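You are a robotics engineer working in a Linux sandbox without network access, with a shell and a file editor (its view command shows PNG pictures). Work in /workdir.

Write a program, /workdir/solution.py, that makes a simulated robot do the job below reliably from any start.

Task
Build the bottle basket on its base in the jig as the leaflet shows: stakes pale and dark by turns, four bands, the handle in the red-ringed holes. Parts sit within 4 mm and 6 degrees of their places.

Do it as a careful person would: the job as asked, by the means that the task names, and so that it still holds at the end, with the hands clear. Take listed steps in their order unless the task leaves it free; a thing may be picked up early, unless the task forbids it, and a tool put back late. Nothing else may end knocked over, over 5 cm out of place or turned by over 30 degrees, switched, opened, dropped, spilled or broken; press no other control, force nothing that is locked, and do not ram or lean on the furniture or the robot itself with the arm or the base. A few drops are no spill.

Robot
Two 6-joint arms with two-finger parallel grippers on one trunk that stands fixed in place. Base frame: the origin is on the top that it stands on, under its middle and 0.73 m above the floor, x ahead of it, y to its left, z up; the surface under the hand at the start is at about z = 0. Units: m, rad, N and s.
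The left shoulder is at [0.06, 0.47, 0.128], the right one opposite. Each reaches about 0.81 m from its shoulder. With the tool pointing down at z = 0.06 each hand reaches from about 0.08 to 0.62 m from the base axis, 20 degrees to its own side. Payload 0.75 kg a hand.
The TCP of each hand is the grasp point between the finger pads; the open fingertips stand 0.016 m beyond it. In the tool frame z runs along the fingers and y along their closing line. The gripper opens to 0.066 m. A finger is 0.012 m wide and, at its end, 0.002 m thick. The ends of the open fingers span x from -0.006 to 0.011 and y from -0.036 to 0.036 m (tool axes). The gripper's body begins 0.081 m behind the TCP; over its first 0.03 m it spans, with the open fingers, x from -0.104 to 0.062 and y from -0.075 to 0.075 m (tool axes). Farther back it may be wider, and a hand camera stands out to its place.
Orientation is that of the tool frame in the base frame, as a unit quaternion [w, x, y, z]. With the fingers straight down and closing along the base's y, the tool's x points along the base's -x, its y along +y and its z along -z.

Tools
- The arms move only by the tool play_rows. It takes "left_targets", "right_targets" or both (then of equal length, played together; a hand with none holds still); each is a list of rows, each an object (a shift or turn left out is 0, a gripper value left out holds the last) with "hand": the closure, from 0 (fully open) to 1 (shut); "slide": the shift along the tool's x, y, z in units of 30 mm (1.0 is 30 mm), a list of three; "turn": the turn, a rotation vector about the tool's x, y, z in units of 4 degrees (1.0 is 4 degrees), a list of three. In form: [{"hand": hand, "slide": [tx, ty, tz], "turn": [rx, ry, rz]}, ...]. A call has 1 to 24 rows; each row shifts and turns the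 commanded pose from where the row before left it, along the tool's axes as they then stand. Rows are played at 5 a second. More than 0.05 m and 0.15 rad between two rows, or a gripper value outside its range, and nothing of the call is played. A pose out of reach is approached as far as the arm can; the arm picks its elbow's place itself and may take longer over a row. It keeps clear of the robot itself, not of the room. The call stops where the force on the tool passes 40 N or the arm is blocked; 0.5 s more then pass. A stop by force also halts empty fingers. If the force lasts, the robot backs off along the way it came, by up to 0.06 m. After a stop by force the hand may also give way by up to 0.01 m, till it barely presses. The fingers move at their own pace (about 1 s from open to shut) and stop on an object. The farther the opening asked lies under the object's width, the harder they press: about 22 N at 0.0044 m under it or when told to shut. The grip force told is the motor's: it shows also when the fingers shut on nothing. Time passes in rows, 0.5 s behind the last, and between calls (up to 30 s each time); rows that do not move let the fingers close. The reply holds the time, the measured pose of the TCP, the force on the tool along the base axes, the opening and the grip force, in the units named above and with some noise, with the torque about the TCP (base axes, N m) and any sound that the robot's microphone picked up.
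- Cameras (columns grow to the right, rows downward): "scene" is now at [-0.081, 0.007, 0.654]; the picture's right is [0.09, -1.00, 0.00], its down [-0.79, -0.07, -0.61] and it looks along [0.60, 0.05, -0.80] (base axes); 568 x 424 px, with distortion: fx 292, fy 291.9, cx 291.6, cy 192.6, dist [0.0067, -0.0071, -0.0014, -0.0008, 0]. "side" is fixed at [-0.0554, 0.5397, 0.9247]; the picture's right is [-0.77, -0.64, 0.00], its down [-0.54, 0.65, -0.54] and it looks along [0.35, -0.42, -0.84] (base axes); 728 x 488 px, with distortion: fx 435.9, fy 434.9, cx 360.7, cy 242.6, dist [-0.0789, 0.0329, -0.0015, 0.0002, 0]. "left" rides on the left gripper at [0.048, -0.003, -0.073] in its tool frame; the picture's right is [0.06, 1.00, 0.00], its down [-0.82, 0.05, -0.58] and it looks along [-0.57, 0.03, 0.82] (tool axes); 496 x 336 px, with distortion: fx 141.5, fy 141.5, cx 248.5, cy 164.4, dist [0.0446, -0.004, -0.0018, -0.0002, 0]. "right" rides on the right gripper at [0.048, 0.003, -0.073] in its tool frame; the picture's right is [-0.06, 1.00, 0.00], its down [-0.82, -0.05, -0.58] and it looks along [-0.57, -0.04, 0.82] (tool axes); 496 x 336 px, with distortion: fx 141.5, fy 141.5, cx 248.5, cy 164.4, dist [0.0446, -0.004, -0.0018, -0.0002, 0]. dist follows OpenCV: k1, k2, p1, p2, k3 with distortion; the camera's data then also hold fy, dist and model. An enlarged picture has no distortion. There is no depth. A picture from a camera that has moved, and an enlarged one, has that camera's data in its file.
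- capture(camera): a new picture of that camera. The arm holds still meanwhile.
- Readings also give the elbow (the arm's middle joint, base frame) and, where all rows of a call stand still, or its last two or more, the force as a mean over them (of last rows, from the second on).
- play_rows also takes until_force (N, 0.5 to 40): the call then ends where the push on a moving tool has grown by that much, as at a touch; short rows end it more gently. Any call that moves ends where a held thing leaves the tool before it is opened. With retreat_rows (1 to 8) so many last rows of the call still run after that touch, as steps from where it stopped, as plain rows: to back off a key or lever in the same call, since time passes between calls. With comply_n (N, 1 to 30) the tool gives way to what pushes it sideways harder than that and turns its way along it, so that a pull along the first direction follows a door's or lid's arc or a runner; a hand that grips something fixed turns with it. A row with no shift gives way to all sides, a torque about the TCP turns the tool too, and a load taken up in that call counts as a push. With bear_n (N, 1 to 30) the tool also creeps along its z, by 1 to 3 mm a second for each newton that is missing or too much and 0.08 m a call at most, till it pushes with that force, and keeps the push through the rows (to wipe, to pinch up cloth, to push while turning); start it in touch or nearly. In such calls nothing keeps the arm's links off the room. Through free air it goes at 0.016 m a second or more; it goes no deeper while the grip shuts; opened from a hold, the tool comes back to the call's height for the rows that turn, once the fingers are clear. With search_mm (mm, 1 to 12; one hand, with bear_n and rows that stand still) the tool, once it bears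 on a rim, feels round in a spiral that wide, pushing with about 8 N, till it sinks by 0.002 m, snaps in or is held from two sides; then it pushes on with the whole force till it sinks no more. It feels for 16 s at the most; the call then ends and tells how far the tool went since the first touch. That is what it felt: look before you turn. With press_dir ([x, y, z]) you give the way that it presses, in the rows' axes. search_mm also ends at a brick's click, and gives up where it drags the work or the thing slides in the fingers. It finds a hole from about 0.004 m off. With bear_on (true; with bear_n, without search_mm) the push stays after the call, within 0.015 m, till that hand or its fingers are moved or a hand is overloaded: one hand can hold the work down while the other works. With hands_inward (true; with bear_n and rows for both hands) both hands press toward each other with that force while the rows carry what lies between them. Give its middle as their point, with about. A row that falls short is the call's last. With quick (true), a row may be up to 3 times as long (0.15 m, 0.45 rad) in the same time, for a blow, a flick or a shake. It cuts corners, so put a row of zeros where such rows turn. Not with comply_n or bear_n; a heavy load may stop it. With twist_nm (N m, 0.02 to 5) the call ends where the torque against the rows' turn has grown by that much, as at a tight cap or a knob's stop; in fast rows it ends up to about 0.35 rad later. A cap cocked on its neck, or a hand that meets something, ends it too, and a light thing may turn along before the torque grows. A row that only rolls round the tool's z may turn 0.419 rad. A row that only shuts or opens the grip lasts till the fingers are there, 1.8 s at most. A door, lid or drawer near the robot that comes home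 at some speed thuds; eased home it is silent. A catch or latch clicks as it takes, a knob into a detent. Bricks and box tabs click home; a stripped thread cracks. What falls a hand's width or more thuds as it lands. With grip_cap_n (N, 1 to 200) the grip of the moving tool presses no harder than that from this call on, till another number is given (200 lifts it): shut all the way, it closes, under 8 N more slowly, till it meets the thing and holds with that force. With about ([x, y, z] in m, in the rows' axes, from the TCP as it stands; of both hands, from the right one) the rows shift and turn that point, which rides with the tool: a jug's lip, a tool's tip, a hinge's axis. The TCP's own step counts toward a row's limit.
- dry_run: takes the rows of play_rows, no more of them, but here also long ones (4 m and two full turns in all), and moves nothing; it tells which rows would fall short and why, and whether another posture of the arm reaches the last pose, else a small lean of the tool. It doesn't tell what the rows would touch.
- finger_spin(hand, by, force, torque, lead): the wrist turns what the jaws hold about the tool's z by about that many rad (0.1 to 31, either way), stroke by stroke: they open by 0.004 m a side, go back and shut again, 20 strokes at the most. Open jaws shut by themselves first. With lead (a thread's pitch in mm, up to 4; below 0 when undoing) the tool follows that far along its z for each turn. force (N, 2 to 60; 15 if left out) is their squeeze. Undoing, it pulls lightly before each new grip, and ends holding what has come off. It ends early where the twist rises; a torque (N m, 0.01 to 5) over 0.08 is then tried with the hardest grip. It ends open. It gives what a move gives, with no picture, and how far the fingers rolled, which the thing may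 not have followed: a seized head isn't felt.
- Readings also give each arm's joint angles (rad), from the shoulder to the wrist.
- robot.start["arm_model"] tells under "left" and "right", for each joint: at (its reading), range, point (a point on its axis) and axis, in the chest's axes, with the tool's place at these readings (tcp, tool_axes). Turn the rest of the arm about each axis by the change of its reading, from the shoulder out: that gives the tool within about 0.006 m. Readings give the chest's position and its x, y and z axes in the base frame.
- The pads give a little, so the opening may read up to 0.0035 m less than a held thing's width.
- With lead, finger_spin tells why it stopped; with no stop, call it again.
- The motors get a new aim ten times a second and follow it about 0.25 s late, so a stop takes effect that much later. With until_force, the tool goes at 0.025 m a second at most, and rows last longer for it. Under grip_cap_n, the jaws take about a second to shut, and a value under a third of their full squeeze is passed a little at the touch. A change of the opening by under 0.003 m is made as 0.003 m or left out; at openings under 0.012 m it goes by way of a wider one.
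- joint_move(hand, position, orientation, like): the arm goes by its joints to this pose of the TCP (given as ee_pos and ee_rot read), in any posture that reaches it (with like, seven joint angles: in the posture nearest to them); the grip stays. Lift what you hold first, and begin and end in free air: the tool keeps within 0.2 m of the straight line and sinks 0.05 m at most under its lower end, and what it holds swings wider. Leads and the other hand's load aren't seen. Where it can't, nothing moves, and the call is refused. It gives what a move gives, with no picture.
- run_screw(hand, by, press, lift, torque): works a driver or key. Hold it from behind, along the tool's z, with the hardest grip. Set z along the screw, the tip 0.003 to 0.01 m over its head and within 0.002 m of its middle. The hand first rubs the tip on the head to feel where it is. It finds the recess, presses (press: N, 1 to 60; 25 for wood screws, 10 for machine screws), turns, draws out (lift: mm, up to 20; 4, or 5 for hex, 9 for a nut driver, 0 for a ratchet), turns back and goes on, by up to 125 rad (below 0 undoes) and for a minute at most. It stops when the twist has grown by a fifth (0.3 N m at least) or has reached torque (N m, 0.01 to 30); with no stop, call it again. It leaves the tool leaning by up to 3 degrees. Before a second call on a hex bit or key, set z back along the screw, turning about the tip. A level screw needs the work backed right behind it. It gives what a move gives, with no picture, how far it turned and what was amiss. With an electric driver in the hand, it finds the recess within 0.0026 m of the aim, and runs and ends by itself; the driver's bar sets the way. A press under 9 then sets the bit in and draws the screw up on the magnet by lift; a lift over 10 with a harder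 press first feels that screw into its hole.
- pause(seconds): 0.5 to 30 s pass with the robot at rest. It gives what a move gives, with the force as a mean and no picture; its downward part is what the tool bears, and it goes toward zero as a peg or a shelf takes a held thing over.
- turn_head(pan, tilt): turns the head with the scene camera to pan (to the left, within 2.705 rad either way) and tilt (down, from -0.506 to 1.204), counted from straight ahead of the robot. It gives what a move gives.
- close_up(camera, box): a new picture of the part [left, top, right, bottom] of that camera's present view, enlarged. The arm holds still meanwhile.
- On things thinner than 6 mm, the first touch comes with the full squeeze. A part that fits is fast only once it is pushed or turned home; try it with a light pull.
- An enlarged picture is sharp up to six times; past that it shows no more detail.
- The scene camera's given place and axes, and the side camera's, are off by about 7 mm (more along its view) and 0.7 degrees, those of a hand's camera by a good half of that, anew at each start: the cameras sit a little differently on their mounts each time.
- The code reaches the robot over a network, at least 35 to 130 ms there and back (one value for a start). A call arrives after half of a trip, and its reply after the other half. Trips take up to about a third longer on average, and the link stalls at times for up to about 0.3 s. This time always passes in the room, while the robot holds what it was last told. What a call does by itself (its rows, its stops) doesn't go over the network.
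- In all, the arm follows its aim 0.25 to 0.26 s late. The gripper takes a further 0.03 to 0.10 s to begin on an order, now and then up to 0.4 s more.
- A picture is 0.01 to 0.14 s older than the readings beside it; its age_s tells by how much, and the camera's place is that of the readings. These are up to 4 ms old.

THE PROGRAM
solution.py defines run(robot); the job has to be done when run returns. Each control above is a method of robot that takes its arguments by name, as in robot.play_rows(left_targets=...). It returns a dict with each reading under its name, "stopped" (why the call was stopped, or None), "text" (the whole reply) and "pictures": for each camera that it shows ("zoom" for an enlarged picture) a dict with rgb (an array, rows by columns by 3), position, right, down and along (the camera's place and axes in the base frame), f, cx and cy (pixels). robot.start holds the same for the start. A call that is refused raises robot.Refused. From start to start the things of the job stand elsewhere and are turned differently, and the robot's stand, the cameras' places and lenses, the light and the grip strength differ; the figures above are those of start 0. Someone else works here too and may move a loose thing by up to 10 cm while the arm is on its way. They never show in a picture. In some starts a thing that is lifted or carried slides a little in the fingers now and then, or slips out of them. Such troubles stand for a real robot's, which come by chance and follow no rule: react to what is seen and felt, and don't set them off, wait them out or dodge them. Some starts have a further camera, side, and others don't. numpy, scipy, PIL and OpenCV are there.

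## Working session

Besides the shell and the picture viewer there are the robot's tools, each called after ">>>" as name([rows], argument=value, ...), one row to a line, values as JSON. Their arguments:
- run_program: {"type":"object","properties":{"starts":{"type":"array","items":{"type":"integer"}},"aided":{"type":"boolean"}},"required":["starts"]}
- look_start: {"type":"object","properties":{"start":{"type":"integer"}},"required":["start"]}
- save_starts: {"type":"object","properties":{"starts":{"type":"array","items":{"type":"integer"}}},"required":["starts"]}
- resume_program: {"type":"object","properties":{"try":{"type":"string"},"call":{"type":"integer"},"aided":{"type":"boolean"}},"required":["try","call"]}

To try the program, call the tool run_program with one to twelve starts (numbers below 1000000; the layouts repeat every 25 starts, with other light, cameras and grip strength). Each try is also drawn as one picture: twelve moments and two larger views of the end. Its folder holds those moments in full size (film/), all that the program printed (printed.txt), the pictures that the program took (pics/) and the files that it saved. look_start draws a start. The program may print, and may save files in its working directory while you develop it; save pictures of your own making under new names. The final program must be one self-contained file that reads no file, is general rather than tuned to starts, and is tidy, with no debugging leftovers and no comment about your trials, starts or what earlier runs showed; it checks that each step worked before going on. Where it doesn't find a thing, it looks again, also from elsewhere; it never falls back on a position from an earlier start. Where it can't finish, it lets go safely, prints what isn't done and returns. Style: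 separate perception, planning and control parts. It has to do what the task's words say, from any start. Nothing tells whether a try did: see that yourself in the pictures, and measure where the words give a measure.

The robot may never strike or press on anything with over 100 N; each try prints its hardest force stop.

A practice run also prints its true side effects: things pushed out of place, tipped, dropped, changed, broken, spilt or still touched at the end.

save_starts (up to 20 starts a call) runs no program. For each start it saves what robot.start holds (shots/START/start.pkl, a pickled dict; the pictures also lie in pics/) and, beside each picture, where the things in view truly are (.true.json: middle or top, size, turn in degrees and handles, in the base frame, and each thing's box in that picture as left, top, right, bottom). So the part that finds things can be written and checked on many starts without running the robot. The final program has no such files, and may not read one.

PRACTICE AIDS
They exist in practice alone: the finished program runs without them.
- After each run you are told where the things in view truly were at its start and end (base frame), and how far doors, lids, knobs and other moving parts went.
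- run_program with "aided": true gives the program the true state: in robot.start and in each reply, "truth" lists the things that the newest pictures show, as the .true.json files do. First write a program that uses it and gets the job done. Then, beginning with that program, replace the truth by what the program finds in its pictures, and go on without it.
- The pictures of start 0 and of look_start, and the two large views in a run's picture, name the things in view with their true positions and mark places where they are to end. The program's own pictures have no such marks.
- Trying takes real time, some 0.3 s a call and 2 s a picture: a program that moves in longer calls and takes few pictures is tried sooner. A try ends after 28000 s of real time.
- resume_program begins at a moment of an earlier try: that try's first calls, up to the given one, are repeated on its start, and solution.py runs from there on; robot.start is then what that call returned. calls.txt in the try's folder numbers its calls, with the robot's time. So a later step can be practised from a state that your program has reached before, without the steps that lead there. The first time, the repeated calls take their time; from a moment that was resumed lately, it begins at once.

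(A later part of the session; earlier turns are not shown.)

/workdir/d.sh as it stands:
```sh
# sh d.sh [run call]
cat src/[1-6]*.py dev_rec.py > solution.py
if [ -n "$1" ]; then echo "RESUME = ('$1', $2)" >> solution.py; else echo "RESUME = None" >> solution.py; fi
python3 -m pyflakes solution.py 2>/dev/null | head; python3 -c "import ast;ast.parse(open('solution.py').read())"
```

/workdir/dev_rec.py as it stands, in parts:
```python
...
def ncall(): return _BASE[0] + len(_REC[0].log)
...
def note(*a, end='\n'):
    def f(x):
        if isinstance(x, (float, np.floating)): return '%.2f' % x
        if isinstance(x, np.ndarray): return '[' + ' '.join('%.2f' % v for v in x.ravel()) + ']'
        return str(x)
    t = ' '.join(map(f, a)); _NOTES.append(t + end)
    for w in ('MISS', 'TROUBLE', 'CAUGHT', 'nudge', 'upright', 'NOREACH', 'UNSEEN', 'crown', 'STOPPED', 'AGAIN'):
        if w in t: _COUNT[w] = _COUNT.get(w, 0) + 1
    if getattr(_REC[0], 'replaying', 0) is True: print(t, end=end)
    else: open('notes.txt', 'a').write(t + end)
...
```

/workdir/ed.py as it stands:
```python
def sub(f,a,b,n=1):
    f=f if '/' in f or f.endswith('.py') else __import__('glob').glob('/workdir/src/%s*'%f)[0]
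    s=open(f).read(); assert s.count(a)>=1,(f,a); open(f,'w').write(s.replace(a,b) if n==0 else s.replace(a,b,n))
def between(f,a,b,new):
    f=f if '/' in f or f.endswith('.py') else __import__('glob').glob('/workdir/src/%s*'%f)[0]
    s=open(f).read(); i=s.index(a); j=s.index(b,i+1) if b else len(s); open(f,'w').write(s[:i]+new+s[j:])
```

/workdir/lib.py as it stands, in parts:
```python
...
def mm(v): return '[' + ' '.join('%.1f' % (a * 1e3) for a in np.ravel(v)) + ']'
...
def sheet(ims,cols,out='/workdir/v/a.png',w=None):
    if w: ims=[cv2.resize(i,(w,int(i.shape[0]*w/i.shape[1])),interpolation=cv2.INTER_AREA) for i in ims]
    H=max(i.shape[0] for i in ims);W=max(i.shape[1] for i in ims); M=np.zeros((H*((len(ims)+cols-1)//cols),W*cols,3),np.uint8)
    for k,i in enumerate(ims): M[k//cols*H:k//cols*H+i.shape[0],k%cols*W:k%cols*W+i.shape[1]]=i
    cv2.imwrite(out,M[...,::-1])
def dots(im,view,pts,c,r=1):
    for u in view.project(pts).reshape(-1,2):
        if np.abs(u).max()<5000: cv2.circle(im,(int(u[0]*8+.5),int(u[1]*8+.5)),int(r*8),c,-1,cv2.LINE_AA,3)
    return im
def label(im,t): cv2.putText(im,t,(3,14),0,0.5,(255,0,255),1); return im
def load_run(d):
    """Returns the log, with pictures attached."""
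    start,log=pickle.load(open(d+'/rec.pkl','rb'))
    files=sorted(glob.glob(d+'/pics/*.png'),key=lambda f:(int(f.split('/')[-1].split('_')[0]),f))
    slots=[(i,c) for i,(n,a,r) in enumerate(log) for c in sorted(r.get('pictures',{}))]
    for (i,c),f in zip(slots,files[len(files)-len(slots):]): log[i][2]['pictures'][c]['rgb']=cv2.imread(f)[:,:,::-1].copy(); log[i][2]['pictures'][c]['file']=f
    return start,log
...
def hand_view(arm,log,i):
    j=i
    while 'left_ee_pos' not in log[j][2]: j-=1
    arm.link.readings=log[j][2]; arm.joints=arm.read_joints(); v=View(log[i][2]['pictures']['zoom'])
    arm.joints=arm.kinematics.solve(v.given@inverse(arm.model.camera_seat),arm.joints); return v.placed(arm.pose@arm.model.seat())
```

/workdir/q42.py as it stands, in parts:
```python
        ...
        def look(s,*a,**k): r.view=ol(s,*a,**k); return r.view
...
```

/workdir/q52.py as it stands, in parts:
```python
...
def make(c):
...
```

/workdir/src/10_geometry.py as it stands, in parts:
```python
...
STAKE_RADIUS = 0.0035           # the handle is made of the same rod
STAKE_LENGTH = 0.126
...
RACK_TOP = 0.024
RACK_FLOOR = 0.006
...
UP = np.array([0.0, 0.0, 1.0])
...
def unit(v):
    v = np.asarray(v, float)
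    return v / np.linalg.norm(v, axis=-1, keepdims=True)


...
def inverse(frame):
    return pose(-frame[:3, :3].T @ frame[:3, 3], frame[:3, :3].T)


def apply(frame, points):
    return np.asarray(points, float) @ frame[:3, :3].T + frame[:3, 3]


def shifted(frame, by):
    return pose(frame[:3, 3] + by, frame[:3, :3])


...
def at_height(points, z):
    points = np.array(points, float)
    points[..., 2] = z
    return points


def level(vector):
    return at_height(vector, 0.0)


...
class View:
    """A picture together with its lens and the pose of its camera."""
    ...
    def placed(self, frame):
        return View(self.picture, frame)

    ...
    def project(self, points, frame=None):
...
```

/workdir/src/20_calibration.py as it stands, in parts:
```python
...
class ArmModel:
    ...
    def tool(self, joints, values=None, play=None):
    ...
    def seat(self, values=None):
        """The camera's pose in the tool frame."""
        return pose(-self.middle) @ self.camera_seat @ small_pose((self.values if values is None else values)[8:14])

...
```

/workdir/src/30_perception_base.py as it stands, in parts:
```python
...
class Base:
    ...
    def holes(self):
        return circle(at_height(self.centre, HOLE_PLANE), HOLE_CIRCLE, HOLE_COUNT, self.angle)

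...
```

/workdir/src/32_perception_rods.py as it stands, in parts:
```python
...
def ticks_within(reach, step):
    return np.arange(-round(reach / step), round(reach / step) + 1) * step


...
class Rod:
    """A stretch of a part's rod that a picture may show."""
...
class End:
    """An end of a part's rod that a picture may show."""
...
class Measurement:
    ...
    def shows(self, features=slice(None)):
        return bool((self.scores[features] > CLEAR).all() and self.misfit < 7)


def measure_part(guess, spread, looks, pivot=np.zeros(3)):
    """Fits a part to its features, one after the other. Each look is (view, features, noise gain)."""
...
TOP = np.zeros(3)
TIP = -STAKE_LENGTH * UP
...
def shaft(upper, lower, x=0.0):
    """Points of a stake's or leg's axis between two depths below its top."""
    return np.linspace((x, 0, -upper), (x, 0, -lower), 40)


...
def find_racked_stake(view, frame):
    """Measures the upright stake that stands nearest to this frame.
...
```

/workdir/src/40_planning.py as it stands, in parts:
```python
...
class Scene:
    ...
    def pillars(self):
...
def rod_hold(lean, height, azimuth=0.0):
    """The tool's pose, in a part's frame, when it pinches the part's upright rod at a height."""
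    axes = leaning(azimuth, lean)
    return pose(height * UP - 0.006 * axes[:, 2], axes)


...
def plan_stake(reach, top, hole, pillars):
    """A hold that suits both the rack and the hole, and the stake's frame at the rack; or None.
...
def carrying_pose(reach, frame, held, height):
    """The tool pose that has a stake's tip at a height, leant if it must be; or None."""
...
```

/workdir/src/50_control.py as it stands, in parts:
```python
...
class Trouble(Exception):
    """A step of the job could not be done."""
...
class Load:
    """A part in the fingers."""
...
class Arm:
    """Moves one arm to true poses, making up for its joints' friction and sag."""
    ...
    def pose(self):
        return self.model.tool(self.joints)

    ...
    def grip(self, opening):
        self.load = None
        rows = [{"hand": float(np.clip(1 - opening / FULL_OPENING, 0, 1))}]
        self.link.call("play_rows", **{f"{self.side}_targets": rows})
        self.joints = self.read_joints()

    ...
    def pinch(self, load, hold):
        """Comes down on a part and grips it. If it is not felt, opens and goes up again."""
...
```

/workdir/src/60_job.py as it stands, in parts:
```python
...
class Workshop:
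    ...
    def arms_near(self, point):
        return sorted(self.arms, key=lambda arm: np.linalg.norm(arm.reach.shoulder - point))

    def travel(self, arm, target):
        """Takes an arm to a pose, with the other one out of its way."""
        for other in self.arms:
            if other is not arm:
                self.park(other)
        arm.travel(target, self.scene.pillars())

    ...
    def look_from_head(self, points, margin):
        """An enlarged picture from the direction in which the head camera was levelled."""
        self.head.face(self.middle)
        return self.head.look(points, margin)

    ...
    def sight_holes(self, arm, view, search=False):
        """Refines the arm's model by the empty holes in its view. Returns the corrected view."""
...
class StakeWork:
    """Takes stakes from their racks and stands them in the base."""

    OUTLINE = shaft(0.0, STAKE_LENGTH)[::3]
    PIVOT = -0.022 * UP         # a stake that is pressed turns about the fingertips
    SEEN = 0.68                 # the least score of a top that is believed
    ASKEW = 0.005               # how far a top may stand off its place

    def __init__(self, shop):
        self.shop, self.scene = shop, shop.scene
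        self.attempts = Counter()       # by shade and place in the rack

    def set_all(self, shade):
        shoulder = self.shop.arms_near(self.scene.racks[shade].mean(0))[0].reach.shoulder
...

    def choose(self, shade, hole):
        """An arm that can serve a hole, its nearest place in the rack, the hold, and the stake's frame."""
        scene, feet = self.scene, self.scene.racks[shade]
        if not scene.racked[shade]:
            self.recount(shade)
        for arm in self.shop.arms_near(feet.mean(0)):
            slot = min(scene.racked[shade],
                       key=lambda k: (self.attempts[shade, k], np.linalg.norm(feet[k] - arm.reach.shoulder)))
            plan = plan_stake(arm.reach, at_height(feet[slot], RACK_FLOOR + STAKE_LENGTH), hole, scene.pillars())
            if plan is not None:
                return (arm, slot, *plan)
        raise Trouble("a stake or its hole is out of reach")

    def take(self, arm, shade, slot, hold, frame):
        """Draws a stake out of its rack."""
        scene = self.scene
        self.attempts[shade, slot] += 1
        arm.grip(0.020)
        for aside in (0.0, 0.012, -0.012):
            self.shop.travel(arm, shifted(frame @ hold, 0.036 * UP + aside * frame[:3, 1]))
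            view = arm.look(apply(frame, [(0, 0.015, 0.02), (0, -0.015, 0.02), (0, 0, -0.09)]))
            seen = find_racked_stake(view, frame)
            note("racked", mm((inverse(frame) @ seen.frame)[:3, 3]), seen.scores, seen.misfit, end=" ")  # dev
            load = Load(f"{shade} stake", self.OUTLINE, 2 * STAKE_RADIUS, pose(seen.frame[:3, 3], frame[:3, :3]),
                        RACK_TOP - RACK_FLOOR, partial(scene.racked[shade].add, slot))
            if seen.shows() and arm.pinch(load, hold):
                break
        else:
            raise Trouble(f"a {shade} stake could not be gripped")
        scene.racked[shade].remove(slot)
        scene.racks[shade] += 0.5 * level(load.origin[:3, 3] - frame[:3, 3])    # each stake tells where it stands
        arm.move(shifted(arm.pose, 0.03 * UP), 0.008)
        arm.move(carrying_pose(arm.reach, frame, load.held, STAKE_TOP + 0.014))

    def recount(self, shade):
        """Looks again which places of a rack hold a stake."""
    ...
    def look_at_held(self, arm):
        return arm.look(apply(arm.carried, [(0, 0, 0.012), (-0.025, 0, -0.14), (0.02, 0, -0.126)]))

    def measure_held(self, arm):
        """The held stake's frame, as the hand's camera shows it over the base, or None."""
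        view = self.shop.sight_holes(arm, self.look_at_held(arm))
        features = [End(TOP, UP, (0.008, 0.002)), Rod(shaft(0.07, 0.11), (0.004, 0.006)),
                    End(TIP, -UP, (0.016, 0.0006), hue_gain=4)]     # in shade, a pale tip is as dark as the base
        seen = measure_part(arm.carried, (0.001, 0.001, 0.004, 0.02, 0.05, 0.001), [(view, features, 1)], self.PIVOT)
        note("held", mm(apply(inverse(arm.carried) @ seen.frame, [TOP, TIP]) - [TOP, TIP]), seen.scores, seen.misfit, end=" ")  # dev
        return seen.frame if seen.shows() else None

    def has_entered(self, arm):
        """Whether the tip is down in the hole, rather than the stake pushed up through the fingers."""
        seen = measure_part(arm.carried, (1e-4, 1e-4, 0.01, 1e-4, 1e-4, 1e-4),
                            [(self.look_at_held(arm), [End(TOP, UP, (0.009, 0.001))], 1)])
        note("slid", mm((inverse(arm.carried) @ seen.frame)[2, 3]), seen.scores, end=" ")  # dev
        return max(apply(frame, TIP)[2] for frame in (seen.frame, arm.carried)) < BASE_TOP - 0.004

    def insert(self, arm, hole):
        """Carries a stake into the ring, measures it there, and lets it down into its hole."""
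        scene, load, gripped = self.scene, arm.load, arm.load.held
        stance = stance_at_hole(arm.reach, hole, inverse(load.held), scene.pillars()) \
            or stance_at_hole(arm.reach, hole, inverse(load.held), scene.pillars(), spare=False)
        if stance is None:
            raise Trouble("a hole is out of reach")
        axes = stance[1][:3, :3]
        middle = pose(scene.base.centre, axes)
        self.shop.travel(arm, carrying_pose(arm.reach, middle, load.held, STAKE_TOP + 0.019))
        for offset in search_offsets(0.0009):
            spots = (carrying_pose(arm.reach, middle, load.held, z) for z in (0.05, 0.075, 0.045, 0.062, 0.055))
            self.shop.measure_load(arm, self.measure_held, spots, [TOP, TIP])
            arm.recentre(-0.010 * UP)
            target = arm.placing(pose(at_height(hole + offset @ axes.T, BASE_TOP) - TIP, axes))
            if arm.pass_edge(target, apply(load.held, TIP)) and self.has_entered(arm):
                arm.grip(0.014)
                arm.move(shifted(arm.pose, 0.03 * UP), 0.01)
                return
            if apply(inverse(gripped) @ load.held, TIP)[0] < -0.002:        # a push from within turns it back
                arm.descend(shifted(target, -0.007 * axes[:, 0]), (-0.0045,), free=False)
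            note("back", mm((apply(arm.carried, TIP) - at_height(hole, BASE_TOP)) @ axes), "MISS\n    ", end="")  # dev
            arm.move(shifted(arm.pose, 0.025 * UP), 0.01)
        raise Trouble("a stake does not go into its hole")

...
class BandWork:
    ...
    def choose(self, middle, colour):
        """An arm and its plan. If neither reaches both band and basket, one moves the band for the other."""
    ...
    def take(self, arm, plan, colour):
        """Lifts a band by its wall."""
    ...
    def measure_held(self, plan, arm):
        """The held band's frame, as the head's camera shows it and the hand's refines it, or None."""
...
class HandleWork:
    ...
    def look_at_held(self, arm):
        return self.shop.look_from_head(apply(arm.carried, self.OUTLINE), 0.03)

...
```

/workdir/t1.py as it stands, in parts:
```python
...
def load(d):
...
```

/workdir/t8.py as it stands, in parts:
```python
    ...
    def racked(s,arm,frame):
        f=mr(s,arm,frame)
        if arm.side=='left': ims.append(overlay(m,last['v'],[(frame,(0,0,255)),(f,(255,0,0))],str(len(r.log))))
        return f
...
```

```bash
cd /workdir && cat > q72.py <<'E'
from lib import *
import os
def margin(start,side,lean):
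    class L: readings=start
    a=Arm(L,side); hold=rod_hold(np.radians(lean),-0.010); tip=apply(inverse(hold),TIP)
    v=a.lens.placed(a.model.seat()); return v.project(tip)[1]
S={int(d.split('/')[-1]):pickle.load(open(d+'/start.pkl','rb')) for d in glob.glob('shots/*') if os.path.exists(d+'/start.pkl')}
for d in glob.glob('runs/04[2-6]*/rec.pkl')+glob.glob('runs/03[68]*/rec.pkl'): S[int(d.split('start')[1].split('/')[0])]=pickle.load(open(d,'rb'))[0]
R=np.array([[k]+[margin(s,side,l) for l in (25,31,34,37,40)] for k,s in S.items() for side in ('left','right')])
np.set_printoptions(precision=0)
print(len(R)); print(np.percentile(R[:,1:],[0,5,50,100],axis=0)); 
for k in (122,22,47,97,72): print(R[R[:,0]==k])
p=S[122]['pictures']['left']; print({k:v for k,v in p.items() if k!='rgb'})
start,log=pickle.load(open('runs/046_start122/rec.pkl','rb'))
for i in range(338,345):
    if log[i][0]=='close_up': print(log[i][1],{k:v for k,v in log[i][2]['pictures']['zoom'].items() if k in('f','cx','cy','fy')})
E
python3 q72.py
```

```text
100
[[56. 41. 32. 23. 13.]
 [59. 44. 36. 27. 18.]
 [61. 47. 39. 30. 21.]
 [64. 50. 43. 35. 26.]]
[[122.  63.  49.  41.  33.  24.]
 [122.  61.  47.  39.  31.  22.]]
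[[22. 63. 49. 41. 33. 24.]
 [22. 62. 48. 40. 31. 22.]]
[[47. 59. 44. 36. 27. 18.]
 [47. 62. 47. 40. 31. 22.]]
[[97. 59. 44. 36. 27. 18.]
 [97. 61. 47. 39. 30. 21.]]
[[72. 63. 48. 41. 32. 24.]
 [72. 60. 46. 38. 29. 20.]]
{'position': array([ 0., -0.,  0.]), 'right': array([-0.,  1.,  0.]), 'down': array([1., 0., 1.]), 'along': array([ 1.,  0., -1.]), 'f': 141.5, 'cx': 248.5, 'cy': 164.4, 'fy': 141.5, 'dist': array([ 0., -0., -0., -0.,  0.]), 'model': 'radial', 'age_s': 0.035}
{'camera': 'left', 'box': [109.8062396132471, 0.0, 392.3552437242267, 191.40416407517972]} {'f': 255.8, 'cx': 243.5, 'cy': 281.8}
{'camera': 'left', 'box': [115.52099022969728, 0.0, 386.1513766090162, 183.33026174082897]} {'f': 267.6, 'cx': 243.8, 'cy': 294.9}
```

```bash
cd /workdir && grep -hE "pale [0-9]+ right" runs/04[1-6]*/notes.txt | cut -c1-75; cat q52.py | head -30
```

```text
308 pale 9 right 28 racked [0.5 7.8 -0.4] [0.46 0.42] 1.48 op 5.80 (5 0.3) 
482 pale 9 right 34 racked [0.9 -2.7 -0.3] [0.48 0.47] 1.68 op 5.40 (5 0.6)
516 pale 11 right 37 racked [2.5 2.7 -0.3] [0.34 0.35] 4.79 op 5.80 (5 0.1)
307 pale 9 right 28 racked [-1.5 1.6 -0.5] [0.38 0.47] 2.61 op 5.40 (5 0.3)
355 pale 9 right 34 racked [1.5 -0.1 -0.3] [0.49 0.52] 2.00 op 5.40 (5 0.4)
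398 pale 9 right 40 racked [-0.0 0.0 0.0] [0.44 0.68] 0.44 op 5.40 (5 0.2) 
286 pale 9 right 28 racked [-0.4 8.5 0.0] [0.49 0.47] 1.74 op 5.60 (5 0.2) 
453 pale 9 right 31 racked [0.5 -3.4 0.0] [0.51 0.52] 0.94 op 5.60 (5 0.2) 
491 pale 11 right 37 racked [-5.9 1.8 0.0] [0.45 0.41] 1.89 op 5.60 (5 0.4)
271 pale 9 right 28 racked [-2.2 1.7 -0.1] [0.48 0.56] 1.07 op 5.60 (5 0.1)
315 pale 9 right 34 racked [1.9 0.1 -0.3] [0.53 0.56] 1.53 op 5.60 (5 0.2) 
291 pale 9 right 28 racked [-2.1 2.0 -0.1] [0.43 0.51] 1.54 op 5.40 (5 0.6)
354 pale 9 right 28 racked [-8.1 7.5 -0.5] [0.45 0.42] 2.23 op 0.00 racked 
300 pale 9 right 28 racked [-1.7 2.0 -0.1] [0.42 0.47] 1.07 op 5.60 (5 0.5)
286 pale 9 right 28 racked [-2.5 1.9 -0.1] [0.40 0.44] 2.61 op 5.60 (5 0.3)
280 pale 9 right 28 racked [0.2 1.5 -0.4] [0.42 0.50] 1.58 op 5.40 (5 0.4) 
295 pale 9 right 28 racked [-2.3 1.6 -0.2] [0.41 0.43] 0.96 op 5.40 (5 0.5)
379 pale 9 right 28 racked [-1.8 1.6 -0.1] [0.41 0.58] 0.67 op 5.40 (5 0.4)
280 pale 9 right 28 racked [-2.0 1.9 -0.1] [0.50 0.59] 0.88 op 5.60 (5 0.3)
291 pale 9 right 28 racked [-0.4 8.6 0.0] [0.45 0.44] 1.71 op 5.30 (5 0.5) 
from lib import *
st=shot(22)
class L: readings=st
arms=[Arm(L,s) for s in ('left','right')]
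def make(c):
    sc=Scene([a.reach.shoulder for a in arms]); c=np.array([*c,BASE_TOP])
    sc.base=Base(c,np.pi/2); g=level(c)
    sc.racks['pale']=np.array([g+(0.045+0.04*i,0.251-0.034*j,0) for j in range(4) for i in range(2)])
    sc.racks['dark']=np.array([g+(0.045+0.04*i,-0.151-0.034*j,0) for j in range(3) for i in range(2)])
    sc.racked={k:set(range(len(v))) for k,v in sc.racks.items()}
    sc.block=np.array([g+(0.042,-0.348+d,0) for d in (0.058,-0.058)]); sc.handle=standing_handle(*sc.block)
    for a in arms:
        a.reach.elbow_room=0.035; a.reach.keep_within((g+(-0.44,-0.62,0),g+(0.42,0.63,0)))
    return sc,g
if __name__=='__main__':
  for c in [(0.355,0.06),(0.355,-0.04),(0.355,-0.09),(0.355,-0.14),(0.305,-0.09),(0.305,-0.14),(0.355,0.11),(0.405,0.06),(0.255,-0.04)]:
    sc,g=make(c); print('BASE',c)
    print(' views',[sum(viewing_pose(a.reach,sc.base.centre,v,[pillar(g,BASE_RADIUS,STAKE_TOP),*sc.pillars()]) is not None for v in SURVEY_VIEWS) for a in arms])
    for shade in STAKE_HOLES:
        feet=sc.racks[shade]; near=sorted(arms,key=lambda a:np.linalg.norm(a.reach.shoulder-feet.mean(0)))
        out=[]
        for k in sorted(STAKE_HOLES[shade],key=lambda k:-np.linalg.norm(sc.base.holes[k]-near[0].reach.shoulder)):
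            for a in near:
                slot=min(sc.racked[shade],key=lambda j:np.linalg.norm(feet[j]-a.reach.shoulder))
                top=at_height(feet[slot],RACK_FLOOR+STAKE_LENGTH)
                p=plan_stake(a.reach,top,sc.base.holes[k],[q for q in sc.pillars() if q!=pillar(top,STAKE_RADIUS,top[2])])
                if p:
                    hold=p[0]; mid=pose(sc.base.centre,stance_at_hole(a.reach,sc.base.holes[k],hold,sc.pillars())[1][:3,:3])
                    ok=all(carrying_pose(a.reach,mid,inverse(hold),z) is not None for z in (STAKE_TOP+0.019,0.05,0.075)) and carrying_pose(a.reach,p[1],inverse(hold),STAKE_TOP+0.014) is not None
                    out.append('%d%s%.0f%s'%(k,a.side[0],np.degrees(np.arcsin(hold[0,2])),'' if ok else '!')); sc.racked[shade].remove(slot); break
```

```bash
cd /workdir && cat > q73.py <<'E'
from lib import *
ims=[]
for d,n in (('runs/046_start122',291),('runs/043_start22',280),('runs/044_start47',None)):
    start,log=load_run(d); S=pickle.load(open(d+'/states.pkl','rb'))['states']
    import re
    n=int(re.search(r'\n(\d+) pale 9 right',open(d+'/notes.txt').read()).group(1)); st=S[max(k for k in S if k<=n)]
    i=next(j for j in range(n,n+12) if log[j][0]=='close_up')
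    class L: readings=start
    a=Arm(L,'right'); a.model.values,a.model.weight,_,_,_,a.model.middle=st['arms'][1]
    v=hand_view(a,log,i); feet=st['scene']['racks']['pale']; c=st['scene']['base'][0]
    im=v.picture['rgb'].copy()
    for f in feet: dots(im,v,np.linspace(at_height(f,RACK_TOP),at_height(f,RACK_FLOOR+STAKE_LENGTH),8),(255,0,255),1.5)
    print(d,mm((feet-c)[:,:2]))
    ims.append(im)
sheet(ims,3)
E
python3 q73.py
```

```text
runs/046_start122 [46.0 149.0 46.0 183.0 46.0 217.0 46.0 251.0 86.0 149.0 86.0 183.0 86.0 217.0 86.0 251.0]
runs/043_start22 [46.0 149.0 46.0 183.0 46.0 217.0 46.0 251.0 86.0 149.0 86.0 183.0 86.0 217.0 86.0 251.0]
runs/044_start47 [46.0 149.0 46.0 183.0 46.0 217.0 46.0 251.0 86.0 149.0 86.0 183.0 86.0 217.0 86.0 251.0]
```

View /workdir/v/a.png

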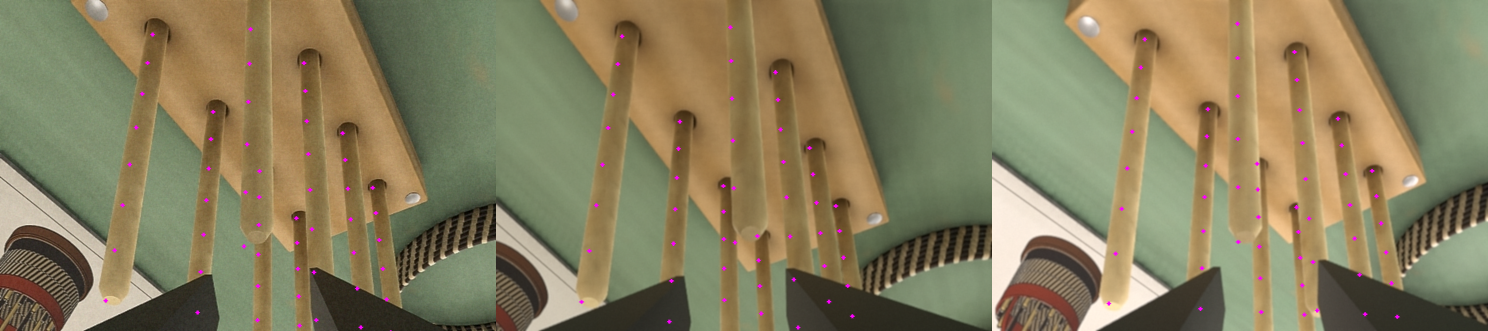

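```bash
cd /workdir && cat > q74.py <<'E'
# collects all pictures of racked stakes from dev runs by replaying the choice: view + frame
from lib import *
import re
data=[]
for d in sorted(glob.glob('runs/03[68]_*')+glob.glob('runs/04[1-46]_*')):
    try: start,log=pickle.load(open(d+'/rec.pkl','rb')); S=pickle.load(open(d+'/states.pkl','rb'))['states']
    except Exception: continue
    if min(S)>200: continue
    files=sorted(glob.glob(d+'/pics/*.png'),key=lambda f:(int(f.split('/')[-1].split('_')[0]),f))
    slots=[(j,c) for j,(nn,a,r) in enumerate(log) for c in sorted(r.get('pictures',{}))]
    F=dict(zip(slots,files[len(files)-len(slots):]))
    for m in re.finditer(r'\n(\d+) (pale|dark) (\d+) (left|right) (\d+) racked \[(\S+) (\S+) (\S+)\]',open(d+'/notes.txt').read()):
        n=int(m.group(1)); shade,side=m.group(2),m.group(4)
        if n not in S: continue
        st=S[n]; i=next(j for j in range(n,n+16) if log[j][0]=='close_up')
        if log[i][1]['camera']!=side: continue
        class L: readings=start
        a=Arm(L,side); v=st['arms'][side=='right']; a.model.values,a.model.weight,a.model.middle=v[0],v[1],v[5]
        log[i][2]['pictures']['zoom']['rgb']=cv2.imread(F[i,'zoom'])[:,:,::-1].copy()
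        view=hand_view(a,log,i); feet=st['scene']['racks'][shade]; tool=a.pose
        f=feet[np.linalg.norm((feet-tool[:3,3])[:,:2],axis=1).argmin()]; y=unit(level(tool[:3,1])); 
        frame=pose(at_height(f,RACK_FLOOR+STAKE_LENGTH),np.stack([np.cross(y,UP),y,UP],axis=1))
        data.append((d[5:]+':%d'%n,shade,side,view.picture,view.frame,frame,np.array([float(m.group(k)) for k in (6,7,8)])))
pickle.dump(data,open('/tmp/racked.pkl','wb')); print(len(data))
E
python3 q74.py; cat > q75.py <<'E'
from lib import *
from multiprocessing import Pool
data=pickle.load(open('/tmp/racked.pkl','rb'))
def one(n):
    name,shade,side,pic,vf,frame,old=data[n]; s=find_racked_stake(View(pic,vf),frame)
    return (n,*((inverse(frame)@s.frame)[:3,3]*1e3),*s.scores,s.misfit,shade=='pale')
if __name__=='__main__':
    R=np.array(Pool(2).map(one,range(len(data)))); np.set_printoptions(precision=2)
    for p in (0,1):
        r=R[R[:,7]==p]; print('pale' if p else 'dark',len(r),'|x|',np.percentile(abs(r[:,1]),[50,95,99,100]),'|y|',np.percentile(abs(r[:,2]),[50,95,99,100]),'rod',np.percentile(r[:,4],[0,1,10,50]),'end',np.percentile(r[:,5],[0,1,10,50]))
    ims=[]; bad=R[np.argsort(-np.maximum(abs(R[:,2]),0.6*abs(R[:,1]))-10*(R[:,4:6].min(1)<0.3))[:12]]
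    for r in bad:
        name,shade,side,pic,vf,frame,old=data[int(r[0])]; print(name,shade,side,r[1:7]); v=View(pic,vf); im=pic['rgb'].copy()
        dots(im,v,apply(frame,shaft(0,0.09)[::5]),(0,255,0),1.5); dots(im,v,apply(frame@pose(r[1:4]/1e3),shaft(0,0.09)[::5]),(255,0,255),1.5); ims.append(label(im,name))
    sheet(ims,4,w=340)
E
time python3 q75.py
```

```text
288
dark 126 |x| [0.49 1.87 2.81 2.87] |y| [0.37 0.86 1.12 1.29] rod [0.63 0.65 0.7  0.75] end [0.48 0.53 0.63 0.71]
pale 162 |x| [ 1.33  4.75  8.99 12.  ] |y| [ 1.3   3.83  8.5  10.63] rod [-0.07  0.19  0.4   0.48] end [-0.12  0.24  0.5   0.59]
041_start22:781 pale left [-12.     0.     0.    -0.07   0.08   0.  ]
041_start72:714 pale left [-12.     0.     0.    -0.05  -0.12   0.  ]
041_start97:526 pale left [-1.22 10.63 -0.03  0.5   0.58  4.6 ]
046_start122:291 pale right [-0.79  9.82 -0.02  0.45  0.45  2.11]
042_start47:354 pale right [-7.06  7.66 -0.47  0.44  0.42  1.91]
044_start41:455 pale left [ 0.23 -4.19  0.01  0.6   0.62  1.64]
041_start72:491 pale right [-6.85  1.49 -0.07  0.47  0.4   2.04]
044_start44:485 pale left [-0.52 -4.04 -0.05  0.55  0.58  1.92]
043_start41:478 pale left [ 0.21 -3.97  0.02  0.6   0.59  1.78]
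041_start22:516 pale right [ 3.08  3.93 -0.25  0.34  0.34  4.71]
041_start47:656 pale left [-3.25 -3.88  0.18  0.56  0.56  2.8 ]
044_start69:522 pale left [-0.74 -3.85 -0.05  0.47  0.61  1.85]
real	1m7.032s
user	1m53.239s
sys	0m16.831s
```

View /workdir/v/a.png

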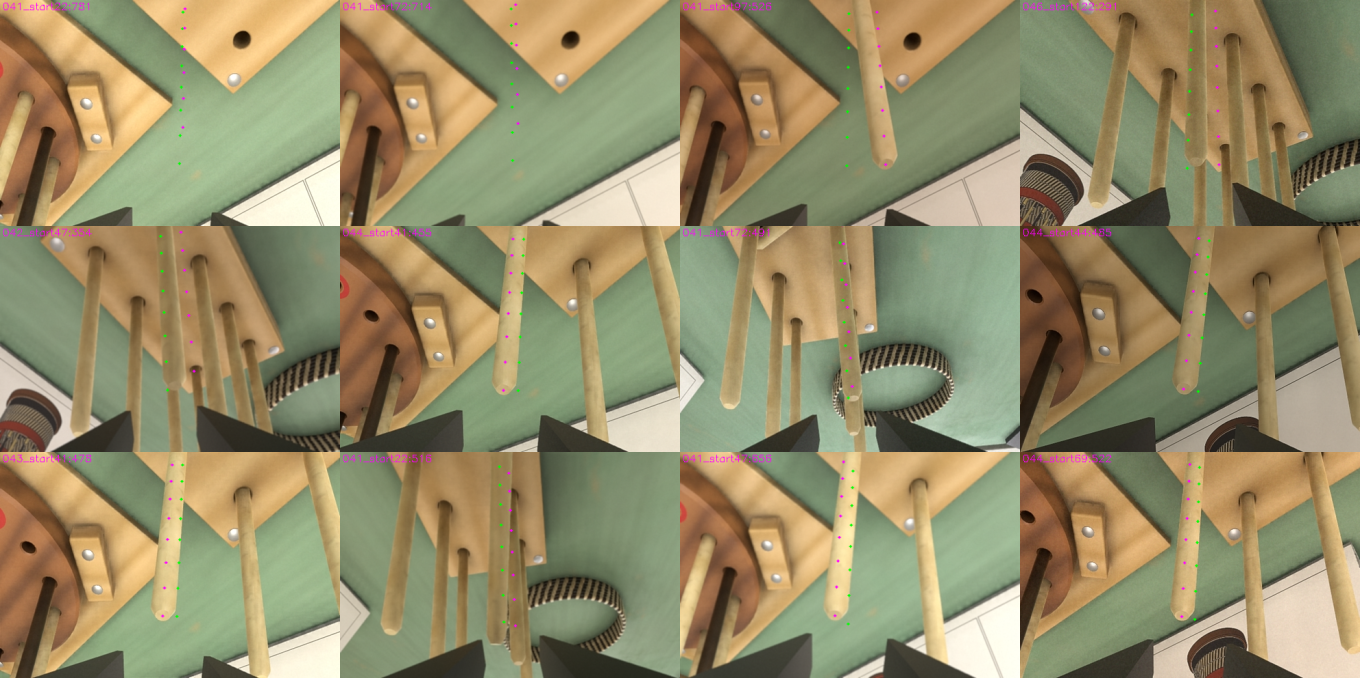

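```bash
cd /workdir && cat > q76.py <<'E'
from lib import *
from multiprocessing import Pool
data=[x for x in pickle.load(open('/tmp/racked.pkl','rb')) if x[1]=='pale' and x[2]=='right']
def find(view, frame, g):
    def merit(found):
        offset = apply(inverse(frame) @ found.frame, TOP)
        return found.shows() + found.scores.min() - np.linalg.norm(offset * (8, 45, 8))
    looks = [(view, [Rod(shaft(0.006, 0.08), (0.006, 0.005)), End(TOP, UP, (0.006, 0.001),hue_gain=g)], 1)]
    guesses = itertools.product(ticks_within(0.012, 0.006), ticks_within(0.007, 0.007), [0.0])
    spread = (0.004, 0.004, 0.001, 0.015, 0.015, 0.001)
    return max((measure_part(frame @ pose(guess), spread, looks) for guess in guesses), key=merit)
def one(n):
    name,shade,side,pic,vf,frame,old=data[n]; o=name.ljust(18)
    for g in (1,2.5,4):
        s=find(View(pic,vf),frame,g); o+=' | %5.1f %5.1f  %.2f %.2f'%(*((inverse(frame)@s.frame)[:2,3]*1e3),*s.scores)
    return o
if __name__=='__main__': print('\n'.join(Pool(2).map(one,range(len(data)))))
E
python3 q76.py
cat > q77.py <<'E'
from q52 import *
for c in [(0.355,-0.04),(0.305,-0.04),(0.355,-0.09)]:
    sc,g=make(c); feet=sc.racks['pale']; print(c)
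    for k in (9,11,7,13,5):
        o='hole %2d '%k
        for a in arms:
            o+=' '+a.side+':'
            for slot in sorted(range(8),key=lambda j:np.linalg.norm(feet[j]-a.reach.shoulder))[:4]:
                top=at_height(feet[slot],RACK_FLOOR+STAKE_LENGTH); p=plan_stake(a.reach,top,sc.base.holes[k],sc.pillars())
                o+=' %s'%(int(round(np.degrees(np.arcsin(p[0][0,2])))) if p else '--')
        print(o)
E
python3 q77.py
```

```text
041_start22:308    |  -0.6   2.6  0.39 0.36 |  -0.6   2.6  0.39 0.37 |  -0.6   2.6  0.39 0.38
041_start22:516    |   3.1   3.9  0.34 0.34 |   3.1   3.9  0.34 0.35 |   2.9   3.9  0.34 0.35
041_start47:307    |  -0.4   1.8  0.38 0.49 |  -0.4   1.8  0.38 0.49 |  -0.4   1.8  0.38 0.50
041_start72:286    |  -2.4   1.4  0.39 0.33 |  -2.4   1.4  0.39 0.34 |  -2.4   1.4  0.39 0.34
041_start72:491    |  -6.9   1.5  0.47 0.40 |  -6.9   1.5  0.47 0.41 |  -6.9   1.5  0.47 0.42
041_start97:271    |  -1.5   1.2  0.49 0.57 |  -1.5   1.2  0.49 0.58 |  -1.5   1.2  0.49 0.60
042_start22:291    |  -1.4   2.7  0.43 0.50 |  -1.4   2.7  0.43 0.50 |  -1.4   2.7  0.43 0.49
042_start47:354    |  -7.1   7.7  0.44 0.42 |  -7.1   7.7  0.44 0.42 |  -7.1   7.6  0.44 0.43
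042_start72:300    |  -2.8   1.5  0.42 0.48 |  -2.8   1.5  0.42 0.47 |  -2.8   1.5  0.42 0.45
042_start97:286    |  -1.6   1.4  0.39 0.44 |  -1.0   1.5  0.39 0.47 |  -1.2   1.5  0.39 0.57
043_start22:280    |   0.0   2.9  0.43 0.50 |   0.0   2.9  0.43 0.51 |   0.0   2.9  0.43 0.51
043_start47:295    |  -1.0   1.7  0.41 0.43 |  -0.7   1.7  0.41 0.44 |  -0.9   1.7  0.41 0.46
044_start47:379    |  -0.9   1.8  0.40 0.57 |  -0.9   1.8  0.40 0.59 |  -0.8   1.8  0.40 0.60
044_start97:280    |  -1.3   1.0  0.50 0.60 |  -1.3   1.0  0.50 0.61 |  -1.3   1.0  0.50 0.63
046_start122:291   |  -0.8   9.8  0.45 0.45 |   0.1   9.9  0.45 0.44 |  -3.0   2.7  0.37 0.31
(0.355, -0.04)
hole  9  left: 31 31 31 31 right: 37 -- -- --
hole 11  left: 28 28 28 28 right: 37 -- -- --
hole  7  left: 25 25 25 25 right: 37 -- -- --
hole 13  left: 25 25 25 25 right: 37 -- -- --
hole  5  left: 25 25 25 25 right: 37 -- -- --
(0.305, -0.04)
hole  9  left: 25 25 25 25 right: 31 37 40 --
hole 11  left: 25 25 25 25 right: 31 37 40 --
hole  7  left: 25 25 25 25 right: 31 37 40 --
hole 13  left: 25 25 25 25 right: 31 37 40 --
hole  5  left: 25 25 25 25 right: 31 37 40 --
(0.355, -0.09)
hole  9  left: -- -- -- -- right: 25 31 40 40
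hole 11  left: 40 40 40 40 right: 25 31 40 40
hole  7  left: 37 37 37 37 right: 25 31 40 40
hole 13  left: 28 28 28 28 right: 25 31 40 40
hole  5  left: 25 25 25 25 right: 25 31 40 40
```

```bash
cd /workdir && python3 - <<'E'
from ed import *
between('60','    def measure_held(self, arm):\n        """The held stake','    def has_entered','''    def measure_held(self, arm):
        """The held stake's frame over the base, or None. The head helps if the hand's camera misses the tip."""
        def measure(view, tip, doubt):
            looks = [(near, [End(TOP, UP, (0.008, 0.002)), Rod(shaft(0.07, 0.11), (0.004, 0.006))], 1),
                     (view, [End(TIP, -UP, tip, hue_gain=4)], doubt)]   # in shade, a pale tip is as dark as the base
            return measure_part(arm.carried, (0.001, 0.001, 0.004, 0.02, 0.05, 0.001), looks, self.PIVOT)

        near = self.shop.sight_holes(arm, self.look_at_held(arm))
        seen = measure(near, (0.016, 0.0006), 1)
        note("held", mm(apply(inverse(arm.carried) @ seen.frame, [TOP, TIP]) - [TOP, TIP]), seen.scores, seen.misfit, end=" ")  # dev
        if FORCE_HEAD: seen.misfit = 9  # dev
        if not seen.shows():
            seen = measure(self.shop.look_from_head(apply(arm.carried, self.OUTLINE), 0.01), (0.008, 0.010), 2)
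            note("byhead", ncall(), mm(apply(inverse(arm.carried) @ seen.frame, [TOP, TIP]) - [TOP, TIP]), seen.scores, seen.misfit, end=" ")  # dev
        return seen.frame if seen.shows() else None

''')
sub('60','''            spots = (carrying_pose(arm.reach, middle, load.held, z) for z in (0.05, 0.075, 0.045, 0.062, 0.055))
''','''            spots = (carrying_pose(arm.reach, middle, load.held, z) for z in self.MEASURING_HEIGHTS)
''')
sub('60','''    SEEN = 0.68 ''','''    MEASURING_HEIGHTS = (0.05, 0.075, 0.045, 0.062, 0.055, 0.069, 0.08)     # of the tip
    SEEN = 0.68 ''')
between('60','    def choose(self, shade, hole):','    def take(self, arm, shade','''    def choose(self, shade, hole):
        """An arm that can serve a hole, its nearest place in the rack, the hold, and the stake's frame.

        The arm nearer to the rack does it, unless it would have to lean far and the other need not.
        """
        scene, feet, choices = self.scene, self.scene.racks[shade], []
        if not scene.racked[shade]:
            self.recount(shade)
        for arm in self.shop.arms_near(feet.mean(0)):
            slot = min(scene.racked[shade],
                       key=lambda k: (self.attempts[shade, k], np.linalg.norm(feet[k] - arm.reach.shoulder)))
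            plan = plan_stake(arm.reach, at_height(feet[slot], RACK_FLOOR + STAKE_LENGTH), hole, scene.pillars())
            if plan is not None:
                choices.append((arm, slot, *plan))
        if not choices:
            raise Trouble("a stake or its hole is out of reach")
        return min(choices, key=lambda choice: max(np.degrees(np.arcsin(choice[2][0, 2])), 35))

''')
between('60','''        arm.grip(0.020)
        for aside in (0.0, 0.012, -0.012):''','''        else:
            raise Trouble(f"a {shade} stake could not be gripped")''','''        arm.grip(0.020)
        tops = [frame[:3, 3]]           # a sighting is believed if it agrees with one of these
        for aside in (0.0, 0.012, -0.012, 0.006, -0.006):
            self.shop.travel(arm, shifted(frame @ hold, 0.036 * UP + aside * frame[:3, 1]))
            view = arm.look(apply(frame, [(0, 0.015, 0.02), (0, -0.015, 0.02), (0, 0, -0.09)]))
            seen = find_racked_stake(view, frame)
            note("racked", mm((inverse(frame) @ seen.frame)[:3, 3]), seen.scores, seen.misfit, end=" ")  # dev
            if not seen.shows():
                continue
            load = Load(f"{shade} stake", self.OUTLINE, 2 * STAKE_RADIUS, pose(seen.frame[:3, 3], frame[:3, :3]),
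                        RACK_TOP - RACK_FLOOR, partial(scene.racked[shade].add, slot))
            if np.linalg.norm(tops - seen.frame[:3, 3], axis=1).min() < 0.0045 and arm.pinch(load, hold):
                break
            tops.append(seen.frame[:3, 3])
''')
sub('dev_rec.py',"'nudge', 'upright',","'nudge', 'byhead', 'upright',")
E
echo "FORCE_HEAD = True" >> dev_rec.py; sh d.sh
```

```text
(no output)
```

>>> run_program(starts=[122,47,26,55], aided=true)

```text
start 122: the program ran to its end; ended at 1118 s after 1022 calls; force stops 0; side effects: none; picture: runs/047_start122/film.png
truly, at the start (base frame, m): pale stake middle [0.4, 0.161, 0.069], turned -90.0 degrees; pale stake middle [0.44, 0.161, 0.069], turned -90.0 degrees; pale stake middle [0.4, 0.127, 0.069], turned -90.0 degrees; pale stake middle [0.44, 0.127, 0.069], turned -90.0 degrees; pale stake middle [0.4, 0.093, 0.069], turned -90.0 degrees; pale stake middle [0.441, 0.092, 0.069], turned -90.0 degrees; pale stake middle [0.399, 0.058, 0.069], turned -90.0 degrees; pale stake middle [0.44, 0.059, 0.069], turned -90.0 degrees; dark stake middle [0.4, -0.241, 0.069], turned -90.0 degrees; dark stake middle [0.44, -0.241, 0.069], turned -90.0 degrees; dark stake middle [0.4, -0.275, 0.069], turned -90.0 degrees; dark stake middle [0.44, -0.275, 0.069], turned -90.0 degrees; dark stake middle [0.4, -0.309, 0.069], turned -90.0 degrees; dark stake middle [0.44, -0.309, 0.069], turned -90.0 degrees; black woven band middle [0.166, -0.256, 0.012], turned -106.0 degrees; striped woven band middle [0.37, 0.291, 0.012], turned 3.0 degrees
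truly, at the end (base frame, m): pale stake middle [0.409, -0.068, 0.073], turned -102.0 degrees; pale stake middle [0.377, -0.038, 0.073], turned -102.0 degrees; pale stake middle [0.301, -0.112, 0.073], turned -118.0 degrees; pale stake middle [0.301, -0.068, 0.073], turned -79.0 degrees; pale stake middle [0.332, -0.144, 0.073], turned -99.0 degrees; pale stake middle [0.334, -0.038, 0.073], turned -110.0 degrees; pale stake middle [0.376, -0.141, 0.073], turned -114.0 degrees; pale stake middle [0.409, -0.112, 0.073], turned -85.0 degrees; dark stake middle [0.314, -0.049, 0.073], turned -75.0 degrees; dark stake middle [0.314, -0.131, 0.073], turned -67.0 degrees; dark stake middle [0.413, -0.09, 0.073], turned -69.0 degrees; dark stake middle [0.297, -0.09, 0.073], turned -48.0 degrees; dark stake middle [0.396, -0.049, 0.073], turned -30.0 degrees; dark stake middle [0.396, -0.131, 0.073], turned -90.0 degrees; black woven band middle [0.355, -0.091, 0.038], turned 125.0 degrees; striped woven band middle [0.355, -0.09, 0.062], turned 14.0 degrees
The basket is built.

byhead=25 AGAIN=14 MISS=1 upright=3 nudge=2 crown=2 calls 1022

start 47: the program ran to its end; ended at 1089 s after 1022 calls; force stops 0; side effects: none; picture: runs/047_start47/film.png
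truly, at the start (base frame, m): pale stake middle [0.4, 0.161, 0.069], turned -90.0 degrees; pale stake middle [0.44, 0.161, 0.069], turned -90.0 degrees; pale stake middle [0.4, 0.127, 0.069], turned -90.0 degrees; pale stake middle [0.44, 0.127, 0.069], turned -90.0 degrees; pale stake middle [0.4, 0.093, 0.069], turned -90.0 degrees; pale stake middle [0.441, 0.092, 0.069], turned -90.0 degrees; pale stake middle [0.399, 0.058, 0.069], turned -90.0 degrees; pale stake middle [0.44, 0.059, 0.069], turned -90.0 degrees; dark stake middle [0.4, -0.241, 0.069], turned -90.0 degrees; dark stake middle [0.44, -0.241, 0.069], turned -90.0 degrees; dark stake middle [0.4, -0.275, 0.069], turned -90.0 degrees; dark stake middle [0.44, -0.275, 0.069], turned -90.0 degrees; dark stake middle [0.4, -0.309, 0.069], turned -90.0 degrees; dark stake middle [0.44, -0.309, 0.069], turned -90.0 degrees; black woven band middle [0.166, -0.256, 0.012], turned -106.0 degrees; striped woven band middle [0.37, 0.291, 0.012], turned 3.0 degrees
truly, at the end (base frame, m): pale stake middle [0.409, -0.068, 0.073], turned -88.0 degrees; pale stake middle [0.376, -0.036, 0.073], turned -105.0 degrees; pale stake middle [0.301, -0.112, 0.073], turned -92.0 degrees; pale stake middle [0.301, -0.068, 0.073], turned -80.0 degrees; pale stake middle [0.333, -0.144, 0.073], turned -81.0 degrees; pale stake middle [0.333, -0.036, 0.073], turned -107.0 degrees; pale stake middle [0.377, -0.144, 0.073], turned -98.0 degrees; pale stake middle [0.409, -0.112, 0.073], turned -84.0 degrees; dark stake middle [0.314, -0.049, 0.073], turned -74.0 degrees; dark stake middle [0.314, -0.129, 0.073], turned -71.0 degrees; dark stake middle [0.413, -0.09, 0.073], turned -59.0 degrees; dark stake middle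 [0.297, -0.09, 0.073], turned -51.0 degrees; dark stake middle [0.396, -0.049, 0.073], turned -23.0 degrees; dark stake middle [0.396, -0.131, 0.073], turned -83.0 degrees; black woven band middle [0.355, -0.091, 0.038], turned 122.0 degrees; striped woven band middle [0.355, -0.091, 0.062], turned 29.0 degrees
The basket is built.

byhead=22 AGAIN=13 nudge=1 crown=5 calls 1022

start 26: the program ran to its end; ended at 1045 s after 984 calls; force stops 0; side effects: none; picture: runs/047_start26/film.png
truly, at the start (base frame, m): pale stake middle [0.4, 0.211, 0.069], turned -90.0 degrees; pale stake middle [0.44, 0.211, 0.069], turned -90.0 degrees; pale stake middle [0.4, 0.177, 0.069], turned -90.0 degrees; pale stake middle [0.44, 0.177, 0.069], turned -90.0 degrees; pale stake middle [0.4, 0.143, 0.069], turned -90.0 degrees; pale stake middle [0.441, 0.142, 0.069], turned -90.0 degrees; pale stake middle [0.399, 0.108, 0.069], turned -90.0 degrees; pale stake middle [0.44, 0.109, 0.069], turned -90.0 degrees; dark stake middle [0.4, -0.191, 0.069], turned -90.0 degrees; dark stake middle [0.44, -0.191, 0.069], turned -90.0 degrees; dark stake middle [0.4, -0.225, 0.069], turned -90.0 degrees; dark stake middle [0.44, -0.225, 0.069], turned -90.0 degrees; dark stake middle [0.4, -0.259, 0.069], turned -90.0 degrees; dark stake middle [0.44, -0.259, 0.069], turned -90.0 degrees; black woven band middle [0.267, -0.244, 0.012], turned -125.0 degrees; striped woven band middle [0.234, 0.38, 0.012], turned 168.0 degrees
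truly, at the end (base frame, m): pale stake middle [0.377, -0.091, 0.073], turned -74.0 degrees; pale stake middle [0.334, -0.091, 0.073], turned -75.0 degrees; pale stake middle [0.407, -0.061, 0.073], turned -38.0 degrees; pale stake middle [0.303, -0.06, 0.073], turned -128.0 degrees; pale stake middle [0.409, -0.017, 0.073], turned -80.0 degrees; pale stake middle [0.302, -0.018, 0.073], turned -76.0 degrees; pale stake middle [0.377, 0.014, 0.073], turned -98.0 degrees; pale stake middle [0.333, 0.014, 0.073], turned -112.0 degrees; dark stake middle [0.396, -0.079, 0.073], turned -84.0 degrees; dark stake middle [0.314, -0.081, 0.073], turned -79.0 degrees; dark stake middle [0.413, -0.039, 0.073], turned -84.0 degrees; dark stake middle [0.297, -0.04, 0.073], turned -73.0 degrees; dark stake middle [0.396, 0.001, 0.073], turned -22.0 degrees; dark stake middle [0.314, 0.001, 0.073], turned -72.0 degrees; black woven band middle [0.354, -0.041, 0.038], turned -152.0 degrees; striped woven band middle [0.356, -0.039, 0.062], turned -103.0 degrees
The basket is built.

byhead=39 AGAIN=28 MISS=3 nudge=1 calls 984

start 55: the program ran to its end; ended at 996 s after 920 calls; force stops 0; side effects: none; picture: runs/047_start55/film.png
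truly, at the start (base frame, m): pale stake middle [0.4, 0.311, 0.069], turned -90.0 degrees; pale stake middle [0.44, 0.311, 0.069], turned -90.0 degrees; pale stake middle [0.4, 0.277, 0.069], turned -90.0 degrees; pale stake middle [0.44, 0.277, 0.069], turned -90.0 degrees; pale stake middle [0.4, 0.243, 0.069], turned -90.0 degrees; pale stake middle [0.441, 0.242, 0.069], turned -90.0 degrees; pale stake middle [0.399, 0.208, 0.069], turned -90.0 degrees; pale stake middle [0.44, 0.209, 0.069], turned -90.0 degrees; dark stake middle [0.4, -0.091, 0.069], turned -90.0 degrees; dark stake middle [0.44, -0.091, 0.069], turned -90.0 degrees; dark stake middle [0.4, -0.125, 0.069], turned -90.0 degrees; dark stake middle [0.44, -0.125, 0.069], turned -90.0 degrees; dark stake middle [0.4, -0.159, 0.069], turned -90.0 degrees; dark stake middle [0.44, -0.159, 0.069], turned -90.0 degrees; black woven band middle [0.234, -0.124, 0.012], turned -109.0 degrees; striped woven band middle [0.273, 0.515, 0.012], turned 21.0 degrees
truly, at the end (base frame, m): pale stake middle [0.377, 0.008, 0.073], turned -126.0 degrees; pale stake middle [0.409, 0.082, 0.073], turned -132.0 degrees; pale stake middle [0.409, 0.038, 0.073], turned -93.0 degrees; pale stake middle [0.303, 0.04, 0.073], turned -148.0 degrees; pale stake middle [0.333, 0.006, 0.073], turned -107.0 degrees; pale stake middle [0.301, 0.082, 0.073], turned -92.0 degrees; pale stake middle [0.377, 0.114, 0.073], turned -93.0 degrees; pale stake middle [0.333, 0.114, 0.073], turned -111.0 degrees; dark stake middle [0.395, 0.021, 0.073], turned -81.0 degrees; dark stake middle [0.315, 0.021, 0.073], turned -70.0 degrees; dark stake middle [0.413, 0.06, 0.073], turned -100.0 degrees; dark stake middle [0.297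, 0.06, 0.073], turned -67.0 degrees; dark stake middle [0.396, 0.101, 0.073], turned -42.0 degrees; dark stake middle [0.314, 0.101, 0.073], turned -67.0 degrees; black woven band middle [0.354, 0.058, 0.038], turned -167.0 degrees; striped woven band middle [0.355, 0.061, 0.062], turned 76.0 degrees
The basket is built.

byhead=18 AGAIN=9 upright=2 nudge=2 calls 920
```

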